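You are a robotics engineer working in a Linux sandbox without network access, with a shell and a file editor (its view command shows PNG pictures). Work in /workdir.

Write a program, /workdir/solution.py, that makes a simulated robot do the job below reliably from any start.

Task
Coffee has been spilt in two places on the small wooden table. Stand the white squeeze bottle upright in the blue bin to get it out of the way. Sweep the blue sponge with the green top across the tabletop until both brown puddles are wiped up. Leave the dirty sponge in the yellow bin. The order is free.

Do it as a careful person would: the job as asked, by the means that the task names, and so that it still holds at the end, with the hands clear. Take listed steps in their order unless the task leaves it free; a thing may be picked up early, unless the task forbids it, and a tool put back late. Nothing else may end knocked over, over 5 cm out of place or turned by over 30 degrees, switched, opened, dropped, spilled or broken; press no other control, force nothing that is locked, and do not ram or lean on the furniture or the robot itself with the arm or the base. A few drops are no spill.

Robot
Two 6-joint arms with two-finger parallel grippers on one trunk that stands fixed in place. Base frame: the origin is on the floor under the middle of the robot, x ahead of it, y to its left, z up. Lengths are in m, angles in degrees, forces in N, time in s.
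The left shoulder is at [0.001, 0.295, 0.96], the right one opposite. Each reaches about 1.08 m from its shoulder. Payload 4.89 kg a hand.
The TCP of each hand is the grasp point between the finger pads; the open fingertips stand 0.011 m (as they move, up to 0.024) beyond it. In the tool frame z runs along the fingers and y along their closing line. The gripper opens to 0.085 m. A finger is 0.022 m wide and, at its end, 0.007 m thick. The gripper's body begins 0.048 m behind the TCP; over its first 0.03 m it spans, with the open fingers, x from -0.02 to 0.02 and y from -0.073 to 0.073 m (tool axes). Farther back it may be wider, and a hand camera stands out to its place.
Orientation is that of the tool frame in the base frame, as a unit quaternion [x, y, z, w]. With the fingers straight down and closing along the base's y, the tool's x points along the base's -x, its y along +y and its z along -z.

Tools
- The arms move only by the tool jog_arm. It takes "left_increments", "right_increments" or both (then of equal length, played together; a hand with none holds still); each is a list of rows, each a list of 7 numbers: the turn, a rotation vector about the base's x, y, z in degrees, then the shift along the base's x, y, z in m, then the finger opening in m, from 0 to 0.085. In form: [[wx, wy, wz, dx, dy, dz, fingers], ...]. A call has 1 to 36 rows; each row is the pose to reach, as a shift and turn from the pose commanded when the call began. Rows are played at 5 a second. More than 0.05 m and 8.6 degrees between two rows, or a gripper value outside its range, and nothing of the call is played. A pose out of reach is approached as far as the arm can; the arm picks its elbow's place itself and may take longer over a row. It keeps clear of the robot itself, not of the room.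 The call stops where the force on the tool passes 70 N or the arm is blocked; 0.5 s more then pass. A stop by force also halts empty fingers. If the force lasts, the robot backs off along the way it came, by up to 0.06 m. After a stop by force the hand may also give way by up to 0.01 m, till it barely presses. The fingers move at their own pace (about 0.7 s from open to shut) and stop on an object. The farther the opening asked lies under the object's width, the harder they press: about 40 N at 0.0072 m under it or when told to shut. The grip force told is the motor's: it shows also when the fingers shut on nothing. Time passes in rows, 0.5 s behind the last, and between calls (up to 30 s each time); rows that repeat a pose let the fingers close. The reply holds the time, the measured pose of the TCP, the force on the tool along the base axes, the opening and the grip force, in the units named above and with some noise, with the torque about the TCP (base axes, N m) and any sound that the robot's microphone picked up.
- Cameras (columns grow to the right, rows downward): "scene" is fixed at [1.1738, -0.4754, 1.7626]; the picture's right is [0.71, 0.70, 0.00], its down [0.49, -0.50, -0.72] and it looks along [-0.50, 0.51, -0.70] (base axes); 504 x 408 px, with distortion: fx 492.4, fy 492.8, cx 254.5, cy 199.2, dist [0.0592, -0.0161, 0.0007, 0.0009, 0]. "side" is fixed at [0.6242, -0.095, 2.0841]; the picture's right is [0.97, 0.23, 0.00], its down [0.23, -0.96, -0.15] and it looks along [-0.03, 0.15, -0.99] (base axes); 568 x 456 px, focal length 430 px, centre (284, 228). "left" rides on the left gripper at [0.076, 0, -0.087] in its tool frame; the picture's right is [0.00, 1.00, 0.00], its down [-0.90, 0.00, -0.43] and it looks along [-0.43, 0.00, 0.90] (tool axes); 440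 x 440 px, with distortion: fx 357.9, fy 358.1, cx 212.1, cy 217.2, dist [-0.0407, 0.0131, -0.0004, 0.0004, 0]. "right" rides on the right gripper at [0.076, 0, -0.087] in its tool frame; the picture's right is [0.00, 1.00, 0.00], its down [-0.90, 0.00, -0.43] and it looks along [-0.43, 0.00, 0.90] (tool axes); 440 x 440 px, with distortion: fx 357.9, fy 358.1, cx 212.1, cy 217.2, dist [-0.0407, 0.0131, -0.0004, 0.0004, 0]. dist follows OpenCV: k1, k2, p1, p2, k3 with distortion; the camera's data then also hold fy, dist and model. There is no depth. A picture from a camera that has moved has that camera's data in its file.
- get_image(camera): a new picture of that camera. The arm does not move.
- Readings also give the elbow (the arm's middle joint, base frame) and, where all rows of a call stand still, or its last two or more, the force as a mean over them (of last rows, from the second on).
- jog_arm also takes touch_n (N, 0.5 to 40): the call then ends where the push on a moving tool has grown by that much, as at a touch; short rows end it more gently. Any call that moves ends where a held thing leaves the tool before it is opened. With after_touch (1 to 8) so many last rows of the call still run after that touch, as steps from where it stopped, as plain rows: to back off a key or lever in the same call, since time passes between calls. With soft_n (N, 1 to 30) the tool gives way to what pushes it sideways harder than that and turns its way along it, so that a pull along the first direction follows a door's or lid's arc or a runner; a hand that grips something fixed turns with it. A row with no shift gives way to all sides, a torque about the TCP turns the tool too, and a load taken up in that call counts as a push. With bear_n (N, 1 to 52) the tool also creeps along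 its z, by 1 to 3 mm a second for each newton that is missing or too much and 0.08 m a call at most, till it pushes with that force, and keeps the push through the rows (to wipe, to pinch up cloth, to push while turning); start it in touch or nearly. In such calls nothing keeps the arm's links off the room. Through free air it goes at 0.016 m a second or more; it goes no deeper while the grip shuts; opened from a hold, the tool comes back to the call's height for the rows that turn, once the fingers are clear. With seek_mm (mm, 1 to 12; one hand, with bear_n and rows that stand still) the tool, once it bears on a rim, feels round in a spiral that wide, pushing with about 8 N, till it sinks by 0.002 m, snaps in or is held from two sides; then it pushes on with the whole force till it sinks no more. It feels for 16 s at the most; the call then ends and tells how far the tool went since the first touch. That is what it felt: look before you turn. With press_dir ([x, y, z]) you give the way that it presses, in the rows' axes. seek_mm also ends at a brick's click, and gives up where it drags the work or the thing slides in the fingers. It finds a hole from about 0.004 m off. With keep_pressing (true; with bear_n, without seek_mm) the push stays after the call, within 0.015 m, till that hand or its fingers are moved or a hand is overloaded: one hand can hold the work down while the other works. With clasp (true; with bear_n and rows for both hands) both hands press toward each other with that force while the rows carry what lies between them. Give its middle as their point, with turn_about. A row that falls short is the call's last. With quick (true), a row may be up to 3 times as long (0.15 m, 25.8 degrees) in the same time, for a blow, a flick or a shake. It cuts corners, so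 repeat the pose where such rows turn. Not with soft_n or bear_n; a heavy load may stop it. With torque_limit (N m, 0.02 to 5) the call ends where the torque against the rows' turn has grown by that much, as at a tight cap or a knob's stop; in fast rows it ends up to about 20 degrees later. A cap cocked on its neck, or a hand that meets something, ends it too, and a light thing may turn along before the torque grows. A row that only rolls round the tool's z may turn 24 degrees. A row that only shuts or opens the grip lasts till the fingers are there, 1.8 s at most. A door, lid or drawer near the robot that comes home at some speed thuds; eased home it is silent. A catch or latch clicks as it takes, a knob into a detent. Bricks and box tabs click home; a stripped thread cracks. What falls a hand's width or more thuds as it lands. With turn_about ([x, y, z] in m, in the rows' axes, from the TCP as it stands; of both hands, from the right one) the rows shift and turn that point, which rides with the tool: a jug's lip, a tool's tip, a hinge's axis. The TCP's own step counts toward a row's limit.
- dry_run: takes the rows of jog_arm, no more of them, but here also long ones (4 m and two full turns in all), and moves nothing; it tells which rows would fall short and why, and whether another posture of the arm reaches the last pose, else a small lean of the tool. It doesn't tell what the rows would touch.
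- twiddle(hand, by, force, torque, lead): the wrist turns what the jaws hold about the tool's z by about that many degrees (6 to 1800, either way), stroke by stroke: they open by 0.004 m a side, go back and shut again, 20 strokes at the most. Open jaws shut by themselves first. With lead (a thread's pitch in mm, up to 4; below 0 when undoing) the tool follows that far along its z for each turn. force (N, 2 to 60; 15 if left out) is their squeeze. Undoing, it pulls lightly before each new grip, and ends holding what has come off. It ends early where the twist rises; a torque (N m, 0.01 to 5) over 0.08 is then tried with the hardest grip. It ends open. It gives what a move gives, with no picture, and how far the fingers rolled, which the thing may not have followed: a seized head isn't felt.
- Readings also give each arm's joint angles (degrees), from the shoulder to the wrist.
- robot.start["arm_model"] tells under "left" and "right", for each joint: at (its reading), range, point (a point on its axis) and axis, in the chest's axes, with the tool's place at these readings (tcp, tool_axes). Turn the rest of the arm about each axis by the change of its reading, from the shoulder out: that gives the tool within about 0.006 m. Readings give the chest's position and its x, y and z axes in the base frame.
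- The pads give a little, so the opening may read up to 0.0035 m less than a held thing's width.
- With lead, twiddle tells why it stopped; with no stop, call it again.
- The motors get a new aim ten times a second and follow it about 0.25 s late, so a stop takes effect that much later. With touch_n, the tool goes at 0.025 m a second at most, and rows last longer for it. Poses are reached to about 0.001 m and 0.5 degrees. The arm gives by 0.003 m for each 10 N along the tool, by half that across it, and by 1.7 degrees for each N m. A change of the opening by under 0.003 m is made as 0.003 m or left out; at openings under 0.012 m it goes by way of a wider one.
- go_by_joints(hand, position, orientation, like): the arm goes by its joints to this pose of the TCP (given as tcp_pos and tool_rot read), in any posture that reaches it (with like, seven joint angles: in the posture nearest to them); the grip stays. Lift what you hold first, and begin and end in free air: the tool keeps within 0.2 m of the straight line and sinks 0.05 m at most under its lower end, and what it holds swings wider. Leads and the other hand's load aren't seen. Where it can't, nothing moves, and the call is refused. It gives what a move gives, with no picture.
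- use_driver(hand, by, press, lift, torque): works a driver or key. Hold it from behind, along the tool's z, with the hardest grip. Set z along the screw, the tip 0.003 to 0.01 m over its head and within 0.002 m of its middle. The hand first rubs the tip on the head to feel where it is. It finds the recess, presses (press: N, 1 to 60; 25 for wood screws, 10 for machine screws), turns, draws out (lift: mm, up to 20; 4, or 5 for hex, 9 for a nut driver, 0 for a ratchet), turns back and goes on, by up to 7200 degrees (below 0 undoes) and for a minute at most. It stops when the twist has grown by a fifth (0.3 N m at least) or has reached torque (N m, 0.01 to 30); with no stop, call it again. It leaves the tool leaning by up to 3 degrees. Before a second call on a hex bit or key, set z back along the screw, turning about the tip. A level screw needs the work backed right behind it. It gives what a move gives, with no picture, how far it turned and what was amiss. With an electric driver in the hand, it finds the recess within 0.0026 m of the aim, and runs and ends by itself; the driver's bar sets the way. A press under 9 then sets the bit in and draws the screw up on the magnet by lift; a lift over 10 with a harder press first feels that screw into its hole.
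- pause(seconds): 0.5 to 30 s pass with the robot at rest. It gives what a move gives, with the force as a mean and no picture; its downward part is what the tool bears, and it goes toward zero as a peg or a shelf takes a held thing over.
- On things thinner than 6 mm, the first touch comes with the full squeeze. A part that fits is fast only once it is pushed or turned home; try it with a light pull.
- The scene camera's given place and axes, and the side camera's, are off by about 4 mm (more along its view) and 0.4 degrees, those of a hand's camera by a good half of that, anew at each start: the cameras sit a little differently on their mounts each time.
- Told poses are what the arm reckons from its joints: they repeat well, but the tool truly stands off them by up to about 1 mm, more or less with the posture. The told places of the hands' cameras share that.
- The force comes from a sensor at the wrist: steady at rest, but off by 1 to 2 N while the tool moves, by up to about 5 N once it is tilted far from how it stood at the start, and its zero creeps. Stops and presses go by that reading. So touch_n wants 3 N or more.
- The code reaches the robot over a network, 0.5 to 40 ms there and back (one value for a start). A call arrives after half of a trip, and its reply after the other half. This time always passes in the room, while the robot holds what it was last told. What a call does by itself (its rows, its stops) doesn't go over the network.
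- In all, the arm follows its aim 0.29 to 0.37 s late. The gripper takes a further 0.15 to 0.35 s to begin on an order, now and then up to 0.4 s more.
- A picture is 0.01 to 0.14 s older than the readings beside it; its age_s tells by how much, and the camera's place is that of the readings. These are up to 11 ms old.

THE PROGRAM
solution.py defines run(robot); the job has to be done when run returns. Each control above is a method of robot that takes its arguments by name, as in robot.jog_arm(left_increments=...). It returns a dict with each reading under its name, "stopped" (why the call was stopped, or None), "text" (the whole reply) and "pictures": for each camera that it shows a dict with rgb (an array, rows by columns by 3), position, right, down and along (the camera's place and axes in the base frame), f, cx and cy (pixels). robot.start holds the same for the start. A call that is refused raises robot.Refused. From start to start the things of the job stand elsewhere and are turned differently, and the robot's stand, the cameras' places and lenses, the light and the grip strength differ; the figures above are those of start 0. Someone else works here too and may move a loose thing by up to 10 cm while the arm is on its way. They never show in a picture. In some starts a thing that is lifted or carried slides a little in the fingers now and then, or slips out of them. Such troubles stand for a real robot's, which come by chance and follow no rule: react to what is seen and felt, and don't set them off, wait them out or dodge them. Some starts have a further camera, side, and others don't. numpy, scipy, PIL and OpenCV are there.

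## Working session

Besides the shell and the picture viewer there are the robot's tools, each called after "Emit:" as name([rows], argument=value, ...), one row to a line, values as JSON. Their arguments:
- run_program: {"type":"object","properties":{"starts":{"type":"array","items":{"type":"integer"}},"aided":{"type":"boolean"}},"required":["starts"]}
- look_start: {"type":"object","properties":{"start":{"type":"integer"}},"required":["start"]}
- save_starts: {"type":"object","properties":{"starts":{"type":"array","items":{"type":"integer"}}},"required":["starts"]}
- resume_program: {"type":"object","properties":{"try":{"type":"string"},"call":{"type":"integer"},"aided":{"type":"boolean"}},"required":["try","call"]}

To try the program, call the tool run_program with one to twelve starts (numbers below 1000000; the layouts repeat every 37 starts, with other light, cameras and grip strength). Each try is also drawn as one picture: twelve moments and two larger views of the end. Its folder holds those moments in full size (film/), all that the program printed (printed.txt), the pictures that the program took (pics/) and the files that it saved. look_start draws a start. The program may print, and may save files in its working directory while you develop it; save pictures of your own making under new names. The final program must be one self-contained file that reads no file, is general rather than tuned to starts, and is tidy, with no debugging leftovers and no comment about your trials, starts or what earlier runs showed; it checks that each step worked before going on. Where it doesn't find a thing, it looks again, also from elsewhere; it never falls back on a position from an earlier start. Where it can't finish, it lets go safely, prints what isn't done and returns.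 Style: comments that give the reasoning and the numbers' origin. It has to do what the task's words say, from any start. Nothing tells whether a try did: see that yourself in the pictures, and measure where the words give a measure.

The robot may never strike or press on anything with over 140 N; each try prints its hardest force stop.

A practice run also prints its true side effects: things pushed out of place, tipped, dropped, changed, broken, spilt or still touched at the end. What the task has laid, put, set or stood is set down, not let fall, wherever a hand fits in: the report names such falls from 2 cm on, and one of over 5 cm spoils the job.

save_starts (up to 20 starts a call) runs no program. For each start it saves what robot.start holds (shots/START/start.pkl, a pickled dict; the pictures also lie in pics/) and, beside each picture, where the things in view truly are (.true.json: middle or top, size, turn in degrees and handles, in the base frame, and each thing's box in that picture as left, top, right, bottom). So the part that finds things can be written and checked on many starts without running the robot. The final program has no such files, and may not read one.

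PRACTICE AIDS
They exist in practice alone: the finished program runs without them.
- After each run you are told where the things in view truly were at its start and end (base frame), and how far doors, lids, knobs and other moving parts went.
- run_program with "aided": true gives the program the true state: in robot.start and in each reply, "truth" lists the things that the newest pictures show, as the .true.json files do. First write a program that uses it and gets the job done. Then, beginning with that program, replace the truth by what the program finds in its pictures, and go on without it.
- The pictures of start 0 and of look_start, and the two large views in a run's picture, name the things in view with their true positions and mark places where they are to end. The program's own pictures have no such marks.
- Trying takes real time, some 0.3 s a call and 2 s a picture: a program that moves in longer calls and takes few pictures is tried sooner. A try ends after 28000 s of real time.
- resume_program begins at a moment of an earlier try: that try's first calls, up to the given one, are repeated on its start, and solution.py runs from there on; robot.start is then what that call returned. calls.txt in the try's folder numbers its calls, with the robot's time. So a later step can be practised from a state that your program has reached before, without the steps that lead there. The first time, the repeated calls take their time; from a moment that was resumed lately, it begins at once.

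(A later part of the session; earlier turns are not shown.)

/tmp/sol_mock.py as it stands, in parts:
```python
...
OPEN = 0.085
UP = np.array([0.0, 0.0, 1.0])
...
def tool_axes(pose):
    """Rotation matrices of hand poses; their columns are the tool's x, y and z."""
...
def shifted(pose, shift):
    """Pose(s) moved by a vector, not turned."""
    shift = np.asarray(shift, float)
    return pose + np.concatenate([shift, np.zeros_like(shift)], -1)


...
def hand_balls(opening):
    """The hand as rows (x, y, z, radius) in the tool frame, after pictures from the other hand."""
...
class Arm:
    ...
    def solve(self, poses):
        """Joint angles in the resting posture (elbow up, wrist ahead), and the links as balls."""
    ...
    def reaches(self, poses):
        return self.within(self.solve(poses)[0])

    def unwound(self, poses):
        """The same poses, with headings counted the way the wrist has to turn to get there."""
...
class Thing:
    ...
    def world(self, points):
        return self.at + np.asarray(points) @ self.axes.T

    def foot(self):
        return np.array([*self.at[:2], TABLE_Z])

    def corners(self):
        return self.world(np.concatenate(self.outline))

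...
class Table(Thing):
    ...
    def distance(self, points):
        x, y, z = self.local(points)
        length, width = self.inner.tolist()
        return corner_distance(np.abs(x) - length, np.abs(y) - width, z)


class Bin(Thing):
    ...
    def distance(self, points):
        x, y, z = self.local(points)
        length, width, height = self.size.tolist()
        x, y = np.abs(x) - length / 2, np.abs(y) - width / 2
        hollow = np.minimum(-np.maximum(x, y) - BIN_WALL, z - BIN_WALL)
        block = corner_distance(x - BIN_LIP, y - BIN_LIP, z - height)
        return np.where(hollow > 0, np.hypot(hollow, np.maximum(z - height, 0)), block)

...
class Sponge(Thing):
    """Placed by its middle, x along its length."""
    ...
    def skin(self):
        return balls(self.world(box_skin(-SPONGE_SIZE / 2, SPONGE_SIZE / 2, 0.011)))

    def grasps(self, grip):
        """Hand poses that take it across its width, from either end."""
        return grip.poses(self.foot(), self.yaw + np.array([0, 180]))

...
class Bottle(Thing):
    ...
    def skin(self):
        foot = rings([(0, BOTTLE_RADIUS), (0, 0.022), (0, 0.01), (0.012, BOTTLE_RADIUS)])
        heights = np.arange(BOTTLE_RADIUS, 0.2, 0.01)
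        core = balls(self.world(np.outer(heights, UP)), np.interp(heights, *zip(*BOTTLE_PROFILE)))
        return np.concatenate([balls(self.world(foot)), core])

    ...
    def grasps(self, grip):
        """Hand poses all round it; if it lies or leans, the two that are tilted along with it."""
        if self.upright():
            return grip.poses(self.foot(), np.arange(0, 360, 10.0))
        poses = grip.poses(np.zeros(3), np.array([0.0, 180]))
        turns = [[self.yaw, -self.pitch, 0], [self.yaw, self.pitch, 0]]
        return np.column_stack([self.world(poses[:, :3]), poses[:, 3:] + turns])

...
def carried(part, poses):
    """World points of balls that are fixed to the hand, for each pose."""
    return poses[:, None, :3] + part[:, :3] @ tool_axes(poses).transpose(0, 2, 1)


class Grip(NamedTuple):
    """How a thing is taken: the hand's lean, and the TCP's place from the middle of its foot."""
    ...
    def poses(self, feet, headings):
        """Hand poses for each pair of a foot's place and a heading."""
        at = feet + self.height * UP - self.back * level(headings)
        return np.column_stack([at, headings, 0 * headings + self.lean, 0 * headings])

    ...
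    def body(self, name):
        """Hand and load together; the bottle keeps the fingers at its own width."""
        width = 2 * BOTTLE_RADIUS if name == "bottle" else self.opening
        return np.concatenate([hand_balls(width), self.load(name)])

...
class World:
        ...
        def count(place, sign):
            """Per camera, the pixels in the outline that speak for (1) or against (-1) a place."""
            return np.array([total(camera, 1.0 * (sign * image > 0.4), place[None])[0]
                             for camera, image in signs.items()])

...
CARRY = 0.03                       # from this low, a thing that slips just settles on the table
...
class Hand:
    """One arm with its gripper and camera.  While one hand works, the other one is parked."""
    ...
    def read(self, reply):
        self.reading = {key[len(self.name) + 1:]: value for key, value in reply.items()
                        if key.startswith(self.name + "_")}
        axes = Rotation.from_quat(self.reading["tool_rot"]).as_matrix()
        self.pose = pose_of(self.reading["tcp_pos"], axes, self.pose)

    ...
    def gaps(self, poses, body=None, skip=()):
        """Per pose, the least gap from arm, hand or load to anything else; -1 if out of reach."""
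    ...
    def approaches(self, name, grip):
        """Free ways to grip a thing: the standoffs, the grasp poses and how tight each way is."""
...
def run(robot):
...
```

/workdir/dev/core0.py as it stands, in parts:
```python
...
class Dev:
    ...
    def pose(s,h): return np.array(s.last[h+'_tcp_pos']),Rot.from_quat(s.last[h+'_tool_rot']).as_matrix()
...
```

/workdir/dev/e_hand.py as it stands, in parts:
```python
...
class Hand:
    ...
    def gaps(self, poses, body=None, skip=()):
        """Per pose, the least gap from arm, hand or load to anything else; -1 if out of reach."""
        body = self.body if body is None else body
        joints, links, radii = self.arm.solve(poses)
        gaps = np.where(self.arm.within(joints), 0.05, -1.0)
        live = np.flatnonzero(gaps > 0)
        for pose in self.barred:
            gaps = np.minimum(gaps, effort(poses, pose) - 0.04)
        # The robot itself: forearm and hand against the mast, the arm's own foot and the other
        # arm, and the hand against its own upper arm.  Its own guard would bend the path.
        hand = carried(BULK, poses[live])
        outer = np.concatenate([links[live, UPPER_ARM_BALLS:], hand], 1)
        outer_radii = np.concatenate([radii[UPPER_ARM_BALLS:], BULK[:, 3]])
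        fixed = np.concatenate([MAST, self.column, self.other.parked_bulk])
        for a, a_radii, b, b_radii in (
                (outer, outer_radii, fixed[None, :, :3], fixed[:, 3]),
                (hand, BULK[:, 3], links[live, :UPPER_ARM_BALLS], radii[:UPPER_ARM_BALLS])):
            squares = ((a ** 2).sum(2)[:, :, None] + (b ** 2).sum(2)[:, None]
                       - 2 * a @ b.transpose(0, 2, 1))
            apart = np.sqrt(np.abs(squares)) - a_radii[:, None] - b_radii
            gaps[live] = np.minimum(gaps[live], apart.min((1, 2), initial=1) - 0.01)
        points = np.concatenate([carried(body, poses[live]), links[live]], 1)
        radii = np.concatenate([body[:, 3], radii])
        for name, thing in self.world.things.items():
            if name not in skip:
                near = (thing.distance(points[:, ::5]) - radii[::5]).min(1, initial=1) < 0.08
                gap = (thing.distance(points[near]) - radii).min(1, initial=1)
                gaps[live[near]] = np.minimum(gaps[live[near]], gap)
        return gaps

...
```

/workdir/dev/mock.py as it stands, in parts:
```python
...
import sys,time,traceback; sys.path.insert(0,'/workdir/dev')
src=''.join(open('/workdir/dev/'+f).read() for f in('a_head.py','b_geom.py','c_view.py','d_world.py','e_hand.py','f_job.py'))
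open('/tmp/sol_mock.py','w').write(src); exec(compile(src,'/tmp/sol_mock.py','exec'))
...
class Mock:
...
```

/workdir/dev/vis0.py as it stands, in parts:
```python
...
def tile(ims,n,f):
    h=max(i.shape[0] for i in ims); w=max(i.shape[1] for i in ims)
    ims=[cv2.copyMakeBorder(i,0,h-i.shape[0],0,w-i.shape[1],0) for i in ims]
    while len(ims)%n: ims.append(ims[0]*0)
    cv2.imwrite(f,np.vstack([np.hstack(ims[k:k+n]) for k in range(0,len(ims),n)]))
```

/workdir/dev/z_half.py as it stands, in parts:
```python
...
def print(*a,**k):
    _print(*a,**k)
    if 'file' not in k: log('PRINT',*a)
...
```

```bash
cd /workdir/dev && (OMP_NUM_THREADS=1 timeout 1500 python mock.py 11 > /tmp/m11.txt 2>&1 & OMP_NUM_THREADS=1 timeout 1500 python mock.py 12 > /tmp/m12.txt 2>&1 & wait); tail -n 45 /tmp/m11.txt /tmp/m12.txt | cut -c1-200
```

```text
==> /tmp/m11.txt <==
0:    201s 78c 66l cpu8 moved:sponge Lr pick:r:bo:55/0.112/h300 NOlevel Ll Ll pick:l:sp:45/0.033/h-19 s30 s30 s30 s30 Ll s45 s45 s45 s30 Ll Ll [drop l 17] [drop l 17] [drop l 17]
1:    155s 60c 50l cpu7 moved:bottle Ll pick:l:bo:55/0.112/h310 Ll Ll pick:l:sp:45/0.033/h266 s255 s255 s255 Ll s270 s270 s270 Ll Ll [drop l 12] [drop l 12] [drop l 12]
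2:    172s 70c 60l cpu8 moved:sponge Ll pick:l:bo:55/0.112/h10 Ll NOfree NOfree pick:l:sp:45/0.033/h290 NOlevel s270 s270 s270 Ll s270 s270 s270 Ll [drop l 17] [drop l 17] [drop l 17]
3:    238s 102c 82l cpu8 moved:sponge Lr pick:r:bo:55/0.112/h70 Ll Ll pick:r:sp:45/0.033/h132 aside pick:l:sp:45/0.033/h300 s270 s270 s270 s270 s300 s300 s300 s315 Ll Ll s270 s270 s270 Ll [drop l 22] 
4:    241s 96c 77l cpu11 moved:yellow Lr pick:r:bo:55/0.112/h70 Lr pick:r:sp:45/0.033/h151 s45 s45 s45 NOlevel NOlow NOlow s375 s375 s375 Lr Lr s375 s375 s360 s375 s375 s360 s360 s375 s375 Lr [drop r 
5:    222s 90c 73l cpu8 moved:yellow Lr pick:r:bo:55/0.112/h60 Ll pick:r:sp:45/0.033/h64 aside pick:l:sp:45/0.033/h270 s270 s270 s270 s270 s270 Ll s270 s270 s270 Ll Ll [drop l 18] [drop l 18] [drop l 
6:    195s 76c 63l cpu7 moved:sponge Ll pick:l:bo:55/0.112/h300 Ll Ll pick:l:sp:45/0.033/h-18 s45 s45 s60 s15 s15 Ll s30 s30 s30 s30 Ll [drop l 23] [drop l 23] [drop l 23]
7:    234s 96c 76l cpu8 moved:yellow Ll pick:l:bo:55/0.112/h300 Ll pick:r:sp:45/0.033/h83 aside pick:l:sp:45/0.033/h270 s270 s270 s270 s270 Ll Ll s270 s270 s270 s345 s345 s345 s345 Ll [drop l 35] [dro
8:    257s 100c 80l cpu11 moved:yellow Lr pick:r:bo:55/0.112/h70 Lr pick:r:sp:45/0.033/h78 s60 s30 NOlevel NOlow NOlow s315 s315 s315 s315 Lr s375 s375 s360 s360 s360 Lr [drop r 45] [drop l 42] aside 
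9:    223s 92c 75l cpu8 moved:blue Lr pick:r:bo:55/0.112/h80 Ll pick:r:sp:45/0.033/h137 aside pick:l:sp:45/0.033/h300 s255 s255 s255 s330 Ll s270 s270 s270 s270 Ll [drop l 17] [drop l 17] [drop l 17]
10:    182s 70c 58l cpu7 moved:blue Ll pick:l:bo:55/0.112/h310 Ll Ll Ll pick:l:sp:45/0.033/h301 s270 s270 s270 s270 Ll s255 s255 s255 s255 Ll Ll [drop l 23] [drop l 23] [drop l 23]
11:    183s 72c 59l cpu7 moved:yellow Ll pick:l:bo:55/0.112/h300 Ll Ll pick:l:sp:45/0.033/h260 s270 s270 s270 s285 Ll Ll s60 s60 s45 s45 Ll [drop l 53] [drop r inf] [drop l 53] [drop l 53]
12:    198s 82c 68l cpu9 moved:bottle Ll pick:l:bo:55/0.112/h320 Ll Ll pick:l:sp:45/0.033/h6 s45 s45 s45 s45 Ll Ll s15 s15 s15 s0 s0 s0 Ll [drop l 27] [drop l 27] [drop l 27]
13:    204s 80c 67l cpu8 moved:yellow Lr pick:r:bo:55/0.112/h70 Ll pick:l:sp:45/0.033/h-22 s45 s45 s30 s30 s30 s30 Ll s45 s45 s45 Ll Ll [drop l 38] [drop l 38] [drop l 38]
14:    176s 71c 60l cpu7 moved:bottle Ll pick:l:bo:55/0.112/h270 Ll Ll pick:l:sp:45/0.033/h192 s240 s240 s240 s240 Ll s270 s270 s270 Ll Ll [drop l 20] [drop l 20] [drop l 20]
15:    186s 74c 64l cpu6 moved:bottle Lr pick:r:bo:55/0.112/h50 Ll pick:l:sp:45/0.033/h40 s45 s45 s45 Ll Ll s45 s45 s45 Ll Ll [drop l 14] [drop l 14] [drop l 14]
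16:    190s 70c 58l cpu7 moved:bottle Ll pick:l:bo:55/0.112/h0 Ll Ll Ll pick:l:sp:45/0.033/h89 s90 s90 s90 s90 Ll s60 s60 s60 s60 Ll [drop l 17] [drop l 17] [drop l 17]
17:    203s 82c 66l cpu7 moved:yellow Ll pick:l:bo:55/0.112/h280 Ll Ll pick:r:sp:45/0.033/h140 aside pick:l:sp:45/0.033/h300 s270 s270 s270 Ll s270 s270 s270 s270 Ll [drop l 29] [drop l 29] [drop l 29
18:    333s 135c 107l cpu15 moved:yellow Lr pick:r:bo:55/0.112/h40 Lr cov0.99 pick:l:sp:45/0.033/h0 aside pick:r:sp:45/0.033/h30 cov0.99 NOlevel NOlow s315 s315 s315 s315 s345 s300 s300 NOlevel NOlow 
19:    177s 69c 58l cpu6 moved:yellow Ll pick:l:bo:55/0.112/h10 Ll Ll pick:l:sp:45/0.033/h246 s240 s240 s240 s240 Ll s270 s270 s270 Ll Ll [drop l 40] [drop l 40] [drop l 40]
20:    166s 66c 53l cpu7 moved:blue Ll pick:l:bo:55/0.112/h-0 Ll Ll Ll pick:l:sp:45/0.033/h57 s45 s45 s45 Ll s75 s75 s75 s75 s75 Ll [drop l 35] [drop l 35] [drop l 35]
21:    219s 89c 72l cpu7 moved:bottle Lr pick:r:bo:55/0.112/h60 Ll pick:r:sp:45/0.033/h102 aside pick:l:sp:45/0.033/h300 s270 s270 s270 s270 Ll s270 s270 s285 s285 Ll [drop l 34] [drop l 34] [drop l 3
22:    208s 82c 66l cpu7 moved:yellow Ll pick:l:bo:55/0.112/h300 Ll Ll pick:r:sp:45/0.033/h327 aside pick:l:sp:45/0.033/h-15 s0 s0 s0 s0 Ll s45 s45 s45 Ll [drop l 32] [drop l 32] [drop l 32]
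23:    217s 83c 70l cpu7 moved:sponge Lr pick:r:bo:55/0.112/h60 Ll pick:l:sp:45/0.033/h8 s45 s45 s30 s30 s30 Ll s60 s60 s60 s60 Ll [drop l 16] [drop l 16] [drop l 16]
24:    200s 80c 71l cpu12 moved:yellow Lr pick:r:bo:55/0.112/h80 Ll pick:l:sp:45/0.033/h188 s240 s240 s240 s240 Ll s270 s270 s270 NOlevel NOlow NOlow Ll [drop l 58] [drop r inf] [drop l 58] NOfree NOf
25:    242s 100c 82l cpu9 moved:blue Ll pick:l:bo:55/0.112/h320 Lr Ll Lr pick:l:sp:45/0.033/h73 aside pick:r:sp:45/0.033/h105 s105 s105 s105 s105 Lr s120 s120 s120 s120 Lr [drop r 15] [drop r 15] [dro
26:    233s 91c 76l cpu7 moved:bottle Lr pick:r:bo:55/0.112/h340 Lr Ll pick:r:sp:45/0.033/h283 s315 s330 s330 s330 s330 s330 Lr s375 s375 s375 s375 s375 Lr [drop r 17] [drop r 17] NOfree [drop r 17]
27:    158s 64c 54l cpu7 moved:bottle Ll pick:l:bo:55/0.112/h330 Ll pick:l:sp:45/0.033/h302 s270 s270 s270 Ll Ll s255 s255 s255 Ll [drop l 35] [drop l 35] [drop l 35]
28:    216s 86c 68l cpu9 moved:blue Lr pick:r:bo:55/0.112/h130 Lr Lr Lr pick:r:sp:25/0.035/h134 aside pick:r:sp:45/0.033/h300 s300 s300 s300 s300 Lr s315 s315 s300 s300 s300 Lr [drop r 12] [drop r 12]
29:    210s 86c 69l cpu7 moved:yellow Ll pick:l:bo:55/0.112/h300 Ll Ll pick:r:sp:45/0.033/h147 aside pick:l:sp:45/0.033/h300 s270 s270 s270 s270 Ll s330 s330 s330 s330 Ll [drop l 35] [drop l 35] [drop
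30:    237s 94c 75l cpu10 moved:blue Ll pick:l:bo:55/0.112/h40 Lr Lr Lr pick:l:sp:0/0.035/h175 aside pick:r:sp:45/0.033/h75 s90 s90 s90 s90 Lr s90 s90 s90 s90 s90 Lr Lr [drop r 14] [drop r 14] [drop r
31:    206s 84c 69l cpu12 moved:sponge Ll pick:l:bo:55/0.112/h310 Ll pick:l:sp:45/0.033/h266 s255 s255 s255 s300 s315 s315 s315 s315 Ll s270 s270 s270 NOlevel NOlow NOlow Ll [drop l 12] [drop l 12] [d
32:    166s 67c 56l cpu10 moved:yellow Lr pick:r:bo:55/0.112/h180 Lr pick:r:sp:45/0.033/h242 s255 s255 s255 s255 Lr s330 s330 s330 Lr [drop r 12] [drop r 12] [drop r 12]
33:    174s 70c 59l cpu9 moved:yellow Lr pick:r:bo:55/0.112/h80 Ll pick:l:sp:45/0.033/h194 s225 s225 s225 s225 Ll s270 s270 s270 Ll Ll [drop l 12] [drop l 12] [drop l 12]
34:    207s 84c 70l cpu7 moved:blue Lr pick:r:bo:55/0.112/h70 Lr Ll pick:r:sp:45/0.033/h277 s315 s315 s330 s330 s330 Lr cov1.00 cov1.00 s375 s375 s375 s375 s375 Lr [drop r 20] [drop r 20] [drop r 20]
35:    234s 94c 75l cpu11 moved:yellow Ll pick:l:bo:55/0.112/h270 NOlevel Ll Ll pick:r:sp:45/0.033/h329 aside pick:l:sp:45/0.033/h-15 s0 s0 s0 s0 s0 Ll s45 s30 s30 s30 s30 Ll [drop l 19] [drop l 19] [
36:    165s 65c 54l cpu8 moved:sponge Ll pick:l:bo:55/0.112/h270 Ll Ll pick:l:sp:45/0.033/h220 s225 s225 s225 Ll s270 s270 s270 s270 Ll Ll [drop l 14] [drop l 14] [drop l 14]
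{'route': 1.6, 'plan_bottle': 0.3, 'look_at': 2.6, 'pick': 1.4, 'plan_hop': 0.2, 'plan_strokes': 1.8, 'plan_discard': 0.5, 'put_aside': 0.4}

==> /tmp/m12.txt <==
0:    189s 74c 62l cpu8 moved:blue Ll pick:l:bo:55/0.112/h300 Ll Ll pick:l:sp:45/0.033/h-25 s30 s30 s30 s30 Ll s45 s45 s45 s30 Ll Ll [drop l 17] [drop l 17] [drop l 17]
1:    151s 59c 49l cpu7 moved:yellow Ll pick:l:bo:55/0.112/h310 Ll pick:l:sp:45/0.033/h266 s255 s255 s255 Ll s270 s270 s270 Ll Ll [drop l 14] [drop l 14] [drop l 14]
2:    200s 80c 64l cpu7 moved:blue Ll pick:l:bo:55/0.112/h10 Ll pick:l:sp:25/0.035/h298 aside pick:l:sp:45/0.033/h315 s315 s315 s315 s315 Ll s270 s270 s270 Ll [drop l 17] [drop l 17] [drop l 17]
3:    238s 94c 77l cpu10 moved:yellow Lr pick:r:bo:55/0.112/h70 Ll pick:l:sp:45/0.033/h302 s270 s270 s270 s270 s300 s300 s300 s315 Ll Ll s270 s270 s270 s270 s315 NOlevel NOlow NOlow Ll [drop l 29] [dr
4:    193s 75c 65l cpu7 moved:blue Lr pick:r:bo:55/0.112/h70 Ll pick:l:sp:45/0.033/h-29 s45 s45 s45 Ll Ll s45 s45 s45 Ll [drop l 28] [drop l 28] [drop l 27] [drop l 27]
5:    223s 89c 72l cpu7 moved:bottle Lr pick:r:bo:55/0.112/h60 Ll Ll pick:r:sp:45/0.033/h64 aside pick:l:sp:45/0.033/h270 s270 s270 s270 s270 s270 Ll s270 s270 s270 Ll [drop l 24] [drop l 24] [drop l 
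6:    195s 75c 62l cpu7 moved:bottle Ll pick:l:bo:55/0.112/h290 Ll Ll pick:l:sp:45/0.033/h-14 s45 s45 s60 s15 s15 Ll s30 s30 s30 s30 Ll [drop l 23] [drop l 23] [drop l 23]
7:    174s 71c 61l cpu7 moved:blue Ll pick:l:bo:55/0.112/h290 Ll Ll pick:l:sp:45/0.033/h263 s255 s255 s255 Ll Ll s270 s270 s270 Ll [drop l 25] [drop l 25] [drop l 25]
8:    209s 85c 74l cpu16 moved:blue Lr pick:r:bo:55/0.112/h80 Lr Ll pick:r:sp:45/0.033/h78 s75 s75 s60 s60 Lr s45 s45 NOlevel NOlow NOlow NOfree NOfree NOfree TROUBLE(the right arm has no free way to 
9:    182s 72c 60l cpu10 moved:sponge Lr pick:r:bo:55/0.112/h70 Ll pick:l:sp:45/0.033/h307 NOlevel s255 s255 s255 s330 Ll s270 s270 s270 s270 Ll [drop l 17] [drop l 17] [drop l 17]
10:    196s 76c 64l cpu8 moved:bottle Lr pick:r:bo:55/0.112/h340 Ll Ll Ll pick:l:sp:45/0.033/h301 s270 s270 s270 s270 Ll s255 s255 s255 s255 Ll Ll [drop l 23] [drop l 23] [drop l 23]
11:    185s 72c 59l cpu7 moved:yellow Ll pick:l:bo:55/0.112/h300 Ll Ll pick:l:sp:45/0.033/h260 s270 s270 s270 s285 Ll Ll s60 s60 s45 s45 Ll [drop l 50] [drop r inf] [drop l 50] [drop l 50]
12:    197s 80c 66l cpu8 moved:bottle Ll pick:l:bo:55/0.112/h310 Ll Ll pick:l:sp:45/0.033/h6 s45 s45 s45 s45 Ll Ll s15 s15 s15 s0 s0 s0 Ll [drop l 27] [drop l 27] [drop l 27]
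13:    212s 82c 68l cpu8 moved:bottle Lr pick:r:bo:55/0.112/h70 Ll pick:l:sp:45/0.033/h-22 s45 s45 s30 s30 s30 s30 Ll s45 s45 s30 s30 Ll Ll [drop l 22] [drop l 22] [drop l 22]
14:    174s 69c 58l cpu6 moved:sponge Ll pick:l:bo:55/0.112/h280 Ll Ll pick:l:sp:45/0.033/h178 s240 s240 s240 s240 Ll s270 s270 s270 Ll Ll [drop l 20] [drop l 20] [drop l 20]
15:    187s 75c 65l cpu7 moved:bottle Lr pick:r:bo:55/0.112/h60 Ll pick:l:sp:45/0.033/h40 s45 s45 s45 Ll Ll s45 s45 s45 Ll Ll [drop l 14] [drop l 14] [drop l 14]
16:    171s 66c 56l cpu7 moved:sponge Lr pick:r:bo:55/0.112/h50 Ll Ll pick:l:sp:45/0.033/h273 s255 s255 s255 Ll s270 s270 s270 Ll Ll [drop l 17] [drop l 17] [drop l 17]
17:    179s 66c 55l cpu6 moved:sponge Ll pick:l:bo:55/0.112/h280 Ll Ll pick:l:sp:45/0.033/h-26 s0 s0 s0 Ll s60 s60 s60 s60 Ll [drop l 32] [drop l 32] [drop l 32]
18:    284s 113c 90l cpu15 moved:sponge Lr pick:r:bo:55/0.112/h40 Lr cov0.99 pick:r:sp:45/0.033/h10 cov0.99 NOlevel NOlow NOlow s315 s315 s315 s315 s345 s300 s300 NOlevel NOlow NOlow Lr Lr cov0.98 cov
19:    178s 69c 58l cpu7 moved:yellow Ll pick:l:bo:55/0.112/h10 Ll pick:l:sp:45/0.033/h246 s240 s240 s240 s240 Ll s270 s270 s270 Ll Ll [drop l 27] [drop l 27] [drop l 27]
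20:    178s 72c 59l cpu7 moved:sponge Ll pick:l:bo:55/0.112/h-20 Ll Ll Ll pick:l:sp:45/0.033/h39 s60 s60 s45 s45 Ll s75 s75 s75 s75 s75 Ll [drop l 35] [drop l 35] [drop l 35]
21:    165s 66c 56l cpu6 moved:sponge Lr pick:r:bo:55/0.112/h70 Ll pick:l:sp:45/0.033/h263 s255 s255 s255 Ll s315 s315 s315 Ll [drop l 34] [drop l 34] [drop l 34]
22:    190s 74c 62l cpu7 moved:sponge Ll pick:l:bo:55/0.112/h300 Ll pick:l:sp:45/0.033/h-14 s0 s0 s0 s0 Ll s45 s45 s45 s45 Ll [drop l 27] [drop l 27] [drop l 27] [drop l 27]
23:    216s 83c 70l cpu7 moved:bottle Lr pick:r:bo:55/0.112/h70 Ll pick:l:sp:45/0.033/h4 s45 s45 s30 s30 s30 Ll s60 s60 s60 s60 Ll [drop l 16] [drop l 16] [drop l 16]
24:    196s 78c 65l cpu7 moved:sponge Lr pick:r:bo:55/0.112/h80 Ll pick:l:sp:45/0.033/h9 s45 s45 s45 s30 s30 Ll s45 s45 s45 s45 Ll [drop l 40] [drop l 40] [drop l 40]
25:    190s 75c 64l cpu7 moved:sponge Lr pick:r:bo:55/0.112/h340 Lr Lr pick:r:sp:45/0.033/h86 s90 s90 s90 Lr s120 s120 s120 s120 Lr [drop r 15] [drop r 15] [drop r 15]
26:    233s 91c 76l cpu7 moved:bottle Lr pick:r:bo:55/0.112/h340 Lr Ll pick:r:sp:45/0.033/h283 s315 s330 s330 s330 s330 s330 Lr s375 s375 s375 s375 s375 Lr [drop r 17] [drop r 17] NOfree [drop r 17]
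27:    162s 66c 55l cpu7 moved:yellow Ll pick:l:bo:55/0.112/h320 Ll pick:l:sp:45/0.033/h302 s270 s270 s270 s270 Ll Ll s255 s255 s255 Ll [drop l 17] [drop l 17] [drop l 17]
28:    197s 80c 67l cpu9 moved:yellow Lr pick:r:bo:55/0.112/h150 Lr Lr Lr pick:r:sp:45/0.033/h134 s195 s195 s195 s210 Lr Lr s270 s270 s270 s270 s270 Lr [drop r 12] [drop r 12] [drop r 12]
29:    185s 71c 59l cpu5 moved:sponge Ll pick:l:bo:55/0.112/h300 Ll Ll pick:l:sp:45/0.033/h-23 s60 s60 s60 s60 Ll s15 s15 s15 s15 Ll [drop l 29] [drop l 29] [drop l 29]
30:    237s 93c 74l cpu8 moved:sponge Ll pick:l:bo:55/0.112/h40 Lr Lr pick:l:sp:25/0.035/h5 aside pick:r:sp:45/0.033/h60 s90 s90 s90 s90 Lr s90 s90 s90 s90 s90 Lr Lr [drop r 14] [drop r 14] [drop r 14
31:    214s 88c 72l cpu12 moved:sponge Ll pick:l:bo:55/0.112/h310 Ll pick:l:sp:45/0.033/h285 s270 s270 s270 s255 s255 s315 s315 s315 Ll s270 s270 s270 s270 NOlevel NOlow NOlow Ll [drop l 12] [drop l 1
32: A step had to be given up: the right hand cannot get at the sponge.
A step had to be given up: the right hand cannot get at the sponge.
A step had to be given up: the right hand cannot get at the sponge.
A step had to be given up: the right hand cannot get at the sponge.
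Not done: some coffee is still on the table.
Not done: the sponge is not in the yellow bin.
   888s 443c 216l cpu45 moved:sponge Lr pick:r:bo:55/0.112/h180 Lr Lr pick:r:sp:25/0.035/h244 aside TROUBLE(the right hand cannot get at the sponge) pick:r:sp:25/0.035/h240 aside TROUBLE(the right han
33:    170s 68c 57l cpu7 moved:bottle Lr pick:r:bo:55/0.112/h80 Ll pick:l:sp:45/0.033/h194 s225 s225 s225 s225 Ll s270 s270 s270 Ll Ll [drop l 33] [drop l 33] [drop l 33]
34:    225s 92c 77l cpu8 moved:yellow Lr pick:r:bo:55/0.112/h70 Lr Ll pick:r:sp:45/0.033/h277 s315 s315 s330 s330 s330 Lr s375 s375 s375 s375 s375 NOlevel NOlow NOlow s45 Lr [drop r 21] [drop r 21] [d
35:    204s 79c 66l cpu10 moved:sponge Ll pick:l:bo:55/0.112/h270 Ll Ll pick:l:sp:45/0.033/h162 s240 s240 s240 s285 s300 s330 Ll s315 s315 s315 NOlevel NOlow NOlow Ll [drop l 12] [drop l 12] [drop l 1
36:    185s 75c 62l cpu7 moved:blue Lr pick:r:bo:55/0.112/h90 Ll pick:l:sp:45/0.033/h210 s225 s225 s225 s225 s225 Ll s270 s270 s270 s270 Ll Ll [drop l 14] [drop l 14] [drop l 14]
{'route': 1.8, 'plan_bottle': 0.2, 'look_at': 2.6, 'pick': 0.3, 'plan_hop': 0.2, 'plan_strokes': 1.6, 'plan_discard': 0.4, 'put_aside': 0.3}
```

```bash
cd /workdir/dev && sed -e '/^JIT=int/,$d' mock.py > t_32.py && cat >> t_32.py <<'EOF'
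JIT=12; ROB=Mock(32); ROB.i=32; ROB.log=[]
_pa=put_aside
def put_aside(hand,taker=None,grip=None):
    _pa(hand,taker,grip); w=hand.world; s=w.things['sponge']; print('sponge',s.place.round(3),'hand',hand.pose.round(3))
    g=taker.arm.unwound(s.grasps(grip)); back=-tool_axes(g)[...,2]
    for p,b in zip(g,back):
        print(p.round(3),'grasp gap',taker.gaps(p[None],hand_balls(OPEN)),'carry',taker.arm.reaches(shifted(p,CARRY*UP)[None]))
        line=np.array([shifted(p,b*d) for d in np.linspace(0,.12,7)]); print(taker.gaps(line,hand_balls(OPEN),['sponge']).round(3)); print(taker.arm.solve(line)[0].round(0)[[0,3,6]])
    raise SystemExit
run(ROB)
EOF
OMP_NUM_THREADS=1 python t_32.py
```

```text
sponge [  0.34   -0.643   0.916 240.      0.   ] hand [  0.332  -0.656   1.055 240.     25.     -0.   ]
[  0.353  -0.62    0.933 240.     45.      0.   ] grasp gap [-7.44513236e-05] carry [ True]
[-0.    -0.006 -0.007 -0.007 -0.004  0.002  0.   ]
[[-28.  -3. 138. 133. 135. -88.]
 [-22.  -6. 131. 116. 134. -78.]
 [-16.  -7. 122. 102. 133. -70.]]
[ 0.327 -0.665  0.933 60.    45.     0.   ] grasp gap [-0.00996535] carry [ True]
[-0.01 -0.01 -0.01 -0.01  0.05  0.05  0.05]
[[-83.   1. 123.  85.  65.  28.]
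 [-87.   1. 115.  77.  67.  25.]
 [-89.   3. 106.  69.  69.  23.]]
```

```bash
cd /workdir/dev && python - <<'EOF'
s=open('t_32.py').read()
s=s.replace("    raise SystemExit","""    for p in g:
        j,links,radii=taker.arm.solve(p[None]); body=hand_balls(OPEN)
        for n,t in w.things.items(): d=t.distance(links[0])-radii; print(n,'links',d.min().round(3),d.argmin(),links[0,d.argmin()].round(3),'hand',(t.distance(carried(body,p[None])[0])-body[:,3]).min().round(3))
        print('no things',taker.gaps(p[None],body,list(w.things)))
    raise SystemExit""")
open('t_32.py','w').write(s)
EOF
OMP_NUM_THREADS=1 python t_32.py | tail -12
```

```text
table links 0.048 0 [ 0.126 -0.298  0.96 ] hand 0.017
blue links 0.056 34 [ 0.431 -0.484  1.09 ] hand -0.0
yellow links 0.349 34 [ 0.431 -0.484  1.09 ] hand 0.344
bottle links 0.096 34 [ 0.431 -0.484  1.09 ] hand 0.051
sponge links 0.113 21 [ 0.287 -0.542  1.107] hand 0.01
no things [0.05]
table links -0.01 0 [ 0.197 -0.404  0.96 ] hand 0.017
blue links 0.186 34 [ 0.248 -0.801  1.09 ] hand 0.082
yellow links 0.487 34 [ 0.248 -0.801  1.09 ] hand 0.392
bottle links 0.226 34 [ 0.248 -0.801  1.09 ] hand 0.112
sponge links 0.141 0 [ 0.197 -0.404  0.96 ] hand 0.01
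no things [0.05]
```

```bash
cd /workdir/dev && python - <<'EOF'
def sub(f,a,b):
    s=open(f).read(); assert s.count(a)==1,(f,a,s.count(a)); open(f,'w').write(s.replace(a,b))
sub('e_hand.py','''        points = np.concatenate([carried(body, poses[live]), links[live]], 1)
''','''        if "table" in skip:                            # hand and load may touch it, the arm never
            apart = self.world.things["table"].distance(links[live]) - radii
            gaps[live] = np.minimum(gaps[live], apart.min(1, initial=1))
        points = np.concatenate([carried(body, poses[live]), links[live]], 1)
''')
EOF
cat > msum.py <<'EOF'
import sys,re
for f in sys.argv[1:]:
    t=open(f).read(); recs=re.split(r'\n(?=\d+: )',t); bad=0
    for r in recs:
        tr=re.findall(r'TROUBLE\((.*?)\)',r); nd=re.findall(r'Not done: (.*)',r); mv=re.findall(r'moved:\w+',r)
        drop=re.findall(r'\[drop \w (\w+)\]',r); 
        if tr or nd or 'Traceback' in r or (drop and float(drop[-1])>45): print(f,r.split(':')[0],mv,'drop',drop[-1:] ,len(tr),sorted(set(tr)),nd,'CRASH'*('Traceback' in r))
    print(f,len(recs))
EOF
(OMP_NUM_THREADS=1 timeout 560 python mock.py 0 > /tmp/m0.txt 2>&1 & OMP_NUM_THREADS=1 timeout 560 python mock.py 12 > /tmp/m12.txt 2>&1 & wait); python msum.py /tmp/m0.txt /tmp/m11.txt /tmp/m12.txt; grep -E "^(28|32):" /tmp/m0.txt /tmp/m12.txt
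```

```text
/tmp/m0.txt 37
/tmp/m11.txt 11 ['moved:yellow'] drop ['53'] 0 [] [] 
/tmp/m11.txt 24 ['moved:yellow'] drop ['58'] 1 ['the left arm has no free way to its goal'] [] 
/tmp/m11.txt 37
/tmp/m12.txt 8 ['moved:blue'] drop ['17'] 1 ['the right arm has no free way to its goal'] [] 
/tmp/m12.txt 11 ['moved:yellow'] drop ['50'] 0 [] [] 
/tmp/m12.txt 37
/tmp/m0.txt:28:    204s 79c 66l cpu10 Lr pick:r:bo:55/0.112/h150 Lr Lr pick:r:sp:45/0.033/h134 s135 s135 s135 s135 Lr Lr s270 s270 s270 s270 s270 Lr [drop r 12] [drop r 12] [drop r 12]
/tmp/m0.txt:32:    172s 68c 57l cpu10 Lr pick:r:bo:55/0.112/h180 Lr Lr pick:r:sp:45/0.033/h242 s255 s255 s255 s255 Lr s330 s330 s330 Lr [drop r 12] [drop r 12] [drop r 12]
/tmp/m12.txt:28:    197s 80c 67l cpu11 moved:yellow Lr pick:r:bo:55/0.112/h150 Lr Lr Lr pick:r:sp:45/0.033/h134 s195 s195 s195 s210 Lr Lr s270 s270 s270 s270 s270 Lr [drop r 12] [drop r 12] [drop r 12]
/tmp/m12.txt:32:    208s 83c 65l cpu11 moved:sponge Lr pick:r:bo:55/0.112/h180 Lr Lr pick:r:sp:25/0.035/h244 aside pick:r:sp:45/0.033/h240 s240 s255 s255 s255 s255 s255 Lr s330 s330 s330 Lr [drop r 12] [drop r 12] [drop r 12]
```

```bash
cd /workdir/dev && (for s in 13 15 17 19; do OMP_NUM_THREADS=1 python mock.py $s > /tmp/m$s.txt 2>&1; done & for s in 14 16 18 20; do OMP_NUM_THREADS=1 python mock.py $s > /tmp/m$s.txt 2>&1; done & wait); python msum.py /tmp/m1[3-9].txt /tmp/m20.txt | cut -c1-330
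```

```text
Still running in the background as job /tmp/bash_jobs.1000/30e1fb16826f (pid 8516).
```

```bash
for i in $(seq 55); do [ -f /tmp/bash_jobs.1000/30e1fb16826f/rc ] && break; sleep 10; done; cat /tmp/bash_jobs.1000/30e1fb16826f/rc; cd /workdir/dev; python msum.py /tmp/m1[3-9].txt /tmp/m20.txt | cut -c1-330
```

```text
0
/tmp/m13.txt 2 ['moved:sponge'] drop ['17'] 32 ['no hand can get at the sponge'] ['some coffee is still on the table.', 'the sponge is not in the yellow bin.'] 
/tmp/m13.txt 6 ['moved:yellow'] drop ['53'] 0 [] [] 
/tmp/m13.txt 11 ['moved:yellow'] drop ['inf'] 16 ['no hand can lay the sponge in the yellow bin'] ['the sponge is not in the yellow bin.'] 
/tmp/m13.txt 16 ['moved:yellow'] drop ['46'] 0 [] [] 
/tmp/m13.txt 37
/tmp/m14.txt 4 ['moved:yellow'] drop ['48'] 0 [] [] 
/tmp/m14.txt 37
/tmp/m15.txt 5 ['moved:blue'] drop ['40'] 48 ['the right arm has no free way to its goal'] ['some coffee is still on the table.', 'the sponge is not in the yellow bin.', 'a hand is not empty.'] 
/tmp/m15.txt 37
/tmp/m16.txt 29 ['moved:yellow'] drop ['51'] 0 [] [] 
/tmp/m16.txt 37
/tmp/m17.txt 2 ['moved:sponge'] drop ['17'] 32 ['no hand can get at the sponge'] ['some coffee is still on the table.', 'the sponge is not in the yellow bin.'] 
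/tmp/m17.txt 5 ['moved:blue'] drop ['24'] 48 ['the right arm has no free way to its goal'] ['some coffee is still on the table.', 'the sponge is not in the yellow bin.', 'a hand is not empty.'] 
/tmp/m17.txt 37
/tmp/m18.txt 5 ['moved:yellow'] drop ['46'] 0 [] [] 
/tmp/m18.txt 13 ['moved:sponge'] drop ['22'] 32 ['no hand can get at the sponge'] ['some coffee is still on the table.', 'the sponge is not in the yellow bin.'] 
/tmp/m18.txt 37
/tmp/m19.txt 37
/tmp/m20.txt 37
```

```bash
cd /workdir/dev && grep -A8 "^5:" /tmp/m15.txt | grep "cpu" | head -1 | cut -c1-400; sed -e '/^JIT=int/,$d' mock.py > t_5.py && cat >> t_5.py <<'EOF'
JIT=int(sys.argv[1]); I=int(sys.argv[2]); ROB=Mock(I); ROB.i=I; ROB.log=[]
_go=Hand.go
def draw(w,h=None):
    im=np.full((700,700,3),255,np.uint8); P=lambda p:((np.array(p)[...,[1,0]]*[-1,-1]+[.45,1.2])*800).astype(np.int32)
    for n,t in w.things.items(): cv2.polylines(im,[cv2.convexHull(P(t.corners()))],1,(0,0,0),1); cv2.putText(im,n,tuple(P(t.at).tolist()),0,.4,(0,0,255))
    if h:
        for p in P(carried(h.body,h.pose[None])[0]): cv2.circle(im,tuple(p.tolist()),1,(255,0,0))
    cv2.imwrite(f'/tmp/lay{JIT}_{I}.png',im)
def go(h,goal,low=False):
    try: _go(h,goal,low)
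    except Trouble:
        w=h.world; print('from',h.pose.round(3),'to',goal.round(3),'gaps',h.gaps(np.array([h.pose,goal])).round(4), h.load)
        for n,t in w.things.items(): d=t.distance(carried(h.body,h.pose[None])[0])-h.body[:,3]; print(n,t.place.round(3),d.min().round(4),h.body[d.argmin()].round(3))
        print('joints',h.arm.solve(h.pose[None])[0].round(1),h.arm.low,h.arm.high)
        for nm,v in (('up',UP),('back',-tool_axes(h.pose)[:,2])): print(nm,h.gaps(np.array([shifted(h.pose,v*d) for d in np.linspace(0,.12,13)])).round(3))
        draw(w,h); raise SystemExit
Hand.go=go
_po=pass_on
def pass_on(w,*a):
    try: _po(w,*a)
    except Trouble as e:
        s=w.things.get('sponge'); print(e,s.place.round(3),{n:round(float(t.distance(s.skin()[:,:3]).min()),3) for n,t in w.things.items()}); draw(w); raise SystemExit
run(ROB)
EOF
for a in "15 5" "17 5" "13 2" "17 2" "18 13"; do echo "-- $a"; OMP_NUM_THREADS=1 python t_5.py $a; done; python - <<'EOF'
import cv2,sys
sys.path.insert(0,'/workdir/dev')
from vis0 import tile
tile([cv2.resize(cv2.imread(f'/tmp/lay{k}.png'),(480,480),interpolation=cv2.INTER_AREA) for k in ('15_5','13_2','17_2','18_13')],4,'/workdir/dev/v.png')
EOF
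```

```text
-- 15 5
from [ 0.7   -0.285  0.971 64.162 45.    -0.   ] to [ 0.53  -0.089  0.971 75.    45.     0.   ] gaps [-0.0063  0.03  ] sponge
table [ 0.815  0.106  0.9   44.906  0.   ] 0.03 [-0.038  0.032  0.019  0.   ]
blue [  0.73   -0.163   0.9   147.236   0.   ] -0.0063 [0.014 0.021 0.071 0.   ]
yellow [1.020e+00 1.700e-02 9.000e-01 1.476e+02 0.000e+00] 0.2699 [0.028 0.032 0.086 0.   ]
bottle [ 0.73  -0.163  0.9   60.     0.   ] 0.0083 [ 0.028 -0.021  0.086  0.   ]
joints [[-15.6  19.  108.2 137.3  45.9 104.3]] [-167.  -42.   10.  -63.   20. -172.] [167. 109. 161. 270. 142. 172.]
up [-0.006 -0.006 -0.006 -0.006 -0.006 -0.006 -0.006 -0.006  0.     0.008
  0.008  0.008  0.01 ]
back [-0.006 -0.007 -0.007 -0.007 -0.     0.007  0.014  0.021  0.028  0.035
  0.042  0.049  0.05 ]
-- 17 5
from [ 0.7   -0.285  0.971 64.162 45.    -0.   ] to [ 0.522 -0.086  0.971 60.    45.     0.   ] gaps [-0.0044  0.03  ] sponge
table [ 0.815  0.106  0.9   44.906  0.   ] 0.03 [-0.038  0.032  0.019  0.   ]
blue [ 7.16000e-01 -1.20000e-01  9.00000e-01  1.23194e+02  0.00000e+00] -0.0044 [ 0.021 -0.011  0.079  0.   ]
yellow [1.020e+00 1.700e-02 9.000e-01 1.476e+02 0.000e+00] 0.2699 [0.028 0.032 0.086 0.   ]
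bottle [ 0.716 -0.12   0.9   30.     0.   ] 0.0444 [ 0.028 -0.032  0.086  0.   ]
joints [[-15.6  19.  108.2 137.3  45.9 104.3]] [-167.  -42.   10.  -63.   20. -172.] [167. 109. 161. 270. 142. 172.]
up [-0.004 -0.004 -0.004 -0.004 -0.004 -0.004 -0.004 -0.004  0.     0.01
  0.02   0.03   0.04 ]
back [-0.004 -0.006 -0.006  0.     0.005  0.011  0.018  0.025  0.032  0.039
  0.046  0.05   0.05 ]
-- 13 2
no hand can get at the sponge [ 9.3700e-01 -4.5000e-02  9.1600e-01 -6.8943e+01  0.0000e+00] {'table': 0.0, 'blue': 0.076, 'yellow': 0.009, 'sponge': -0.0, 'bottle': 0.142}
-- 17 2
no hand can get at the sponge [ 8.4800e-01  1.0000e-02  9.1600e-01 -7.6968e+01  0.0000e+00] {'table': 0.0, 'blue': 0.082, 'yellow': 0.029, 'sponge': -0.0, 'bottle': 0.14}
-- 18 13
no hand can get at the sponge [  0.726  -0.181   0.916 -32.846   0.   ] {'table': 0.0, 'blue': 0.009, 'yellow': 0.3, 'sponge': -0.0, 'bottle': 0.042}
```

View /workdir/dev/v.png

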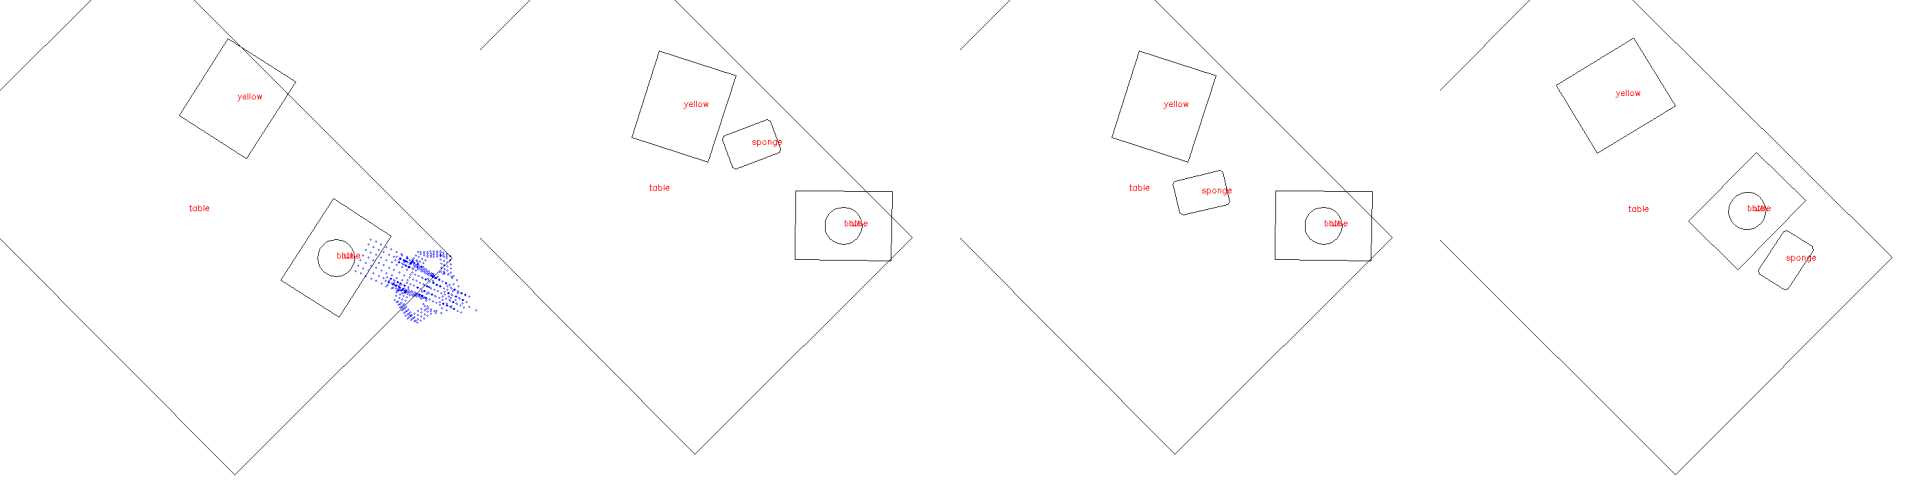

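```bash
cd /workdir/dev && python - <<'EOF'
s=open('t_5.py').read()
s=s.replace("draw(w); raise SystemExit\nrun","""
        for lean in range(-60,76,15):
            for back in (-.035,-.02,0,.02,.035):
                for dy in (-20,-10,0,10,20):
                    Sponge.grasps=lambda t,grip:grip.poses(t.foot(),t.yaw+np.array([0,180])+dy)
                    for h in w.hands:
                        c=h.approaches('sponge',Grip(lean,.035,back,.034))[2]
                        if len(c): print((h.name[0],lean,back,dy,round(float(c.min()),2)),end=' ')
        print(); raise SystemExit
run""").replace("w.things.items()}); \n","w.things.items()})\n")
open('t_6.py','w').write(s)
EOF
for a in "13 2" "17 2" "18 13"; do echo "-- $a"; OMP_NUM_THREADS=1 python t_6.py $a | cut -c1-1500; done
```

```text
-- 13 2
no hand can get at the sponge [ 9.3700e-01 -4.5000e-02  9.1600e-01 -6.8943e+01  0.0000e+00] {'table': 0.0, 'blue': 0.076, 'yellow': 0.009, 'sponge': -0.0, 'bottle': 0.142}

-- 17 2
no hand can get at the sponge [ 8.4800e-01  1.0000e-02  9.1600e-01 -7.6968e+01  0.0000e+00] {'table': 0.0, 'blue': 0.082, 'yellow': 0.029, 'sponge': -0.0, 'bottle': 0.14}
('l', -45, -0.035, 0, 0.2) ('l', -45, -0.02, 10, 0.1) ('l', -30, -0.02, 10, 0.24) ('l', -15, 0.02, -10, 0.26) ('l', -15, 0.035, 0, 0.21) ('l', 15, -0.035, 0, 0.21) ('l', 15, -0.02, -10, 0.26) ('l', 30, 0.02, 10, 0.24) ('l', 45, 0.02, 10, 0.1) ('l', 45, 0.035, 0, 0.2) ('l', 60, 0, 10, 0.28) ('l', 60, 0.02, 0, 0.3) ('l', 60, 0.035, 0, 0.08) 
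-- 18 13
no hand can get at the sponge [  0.726  -0.181   0.916 -32.846   0.   ] {'table': 0.0, 'blue': 0.009, 'yellow': 0.3, 'sponge': -0.0, 'bottle': 0.042}
```

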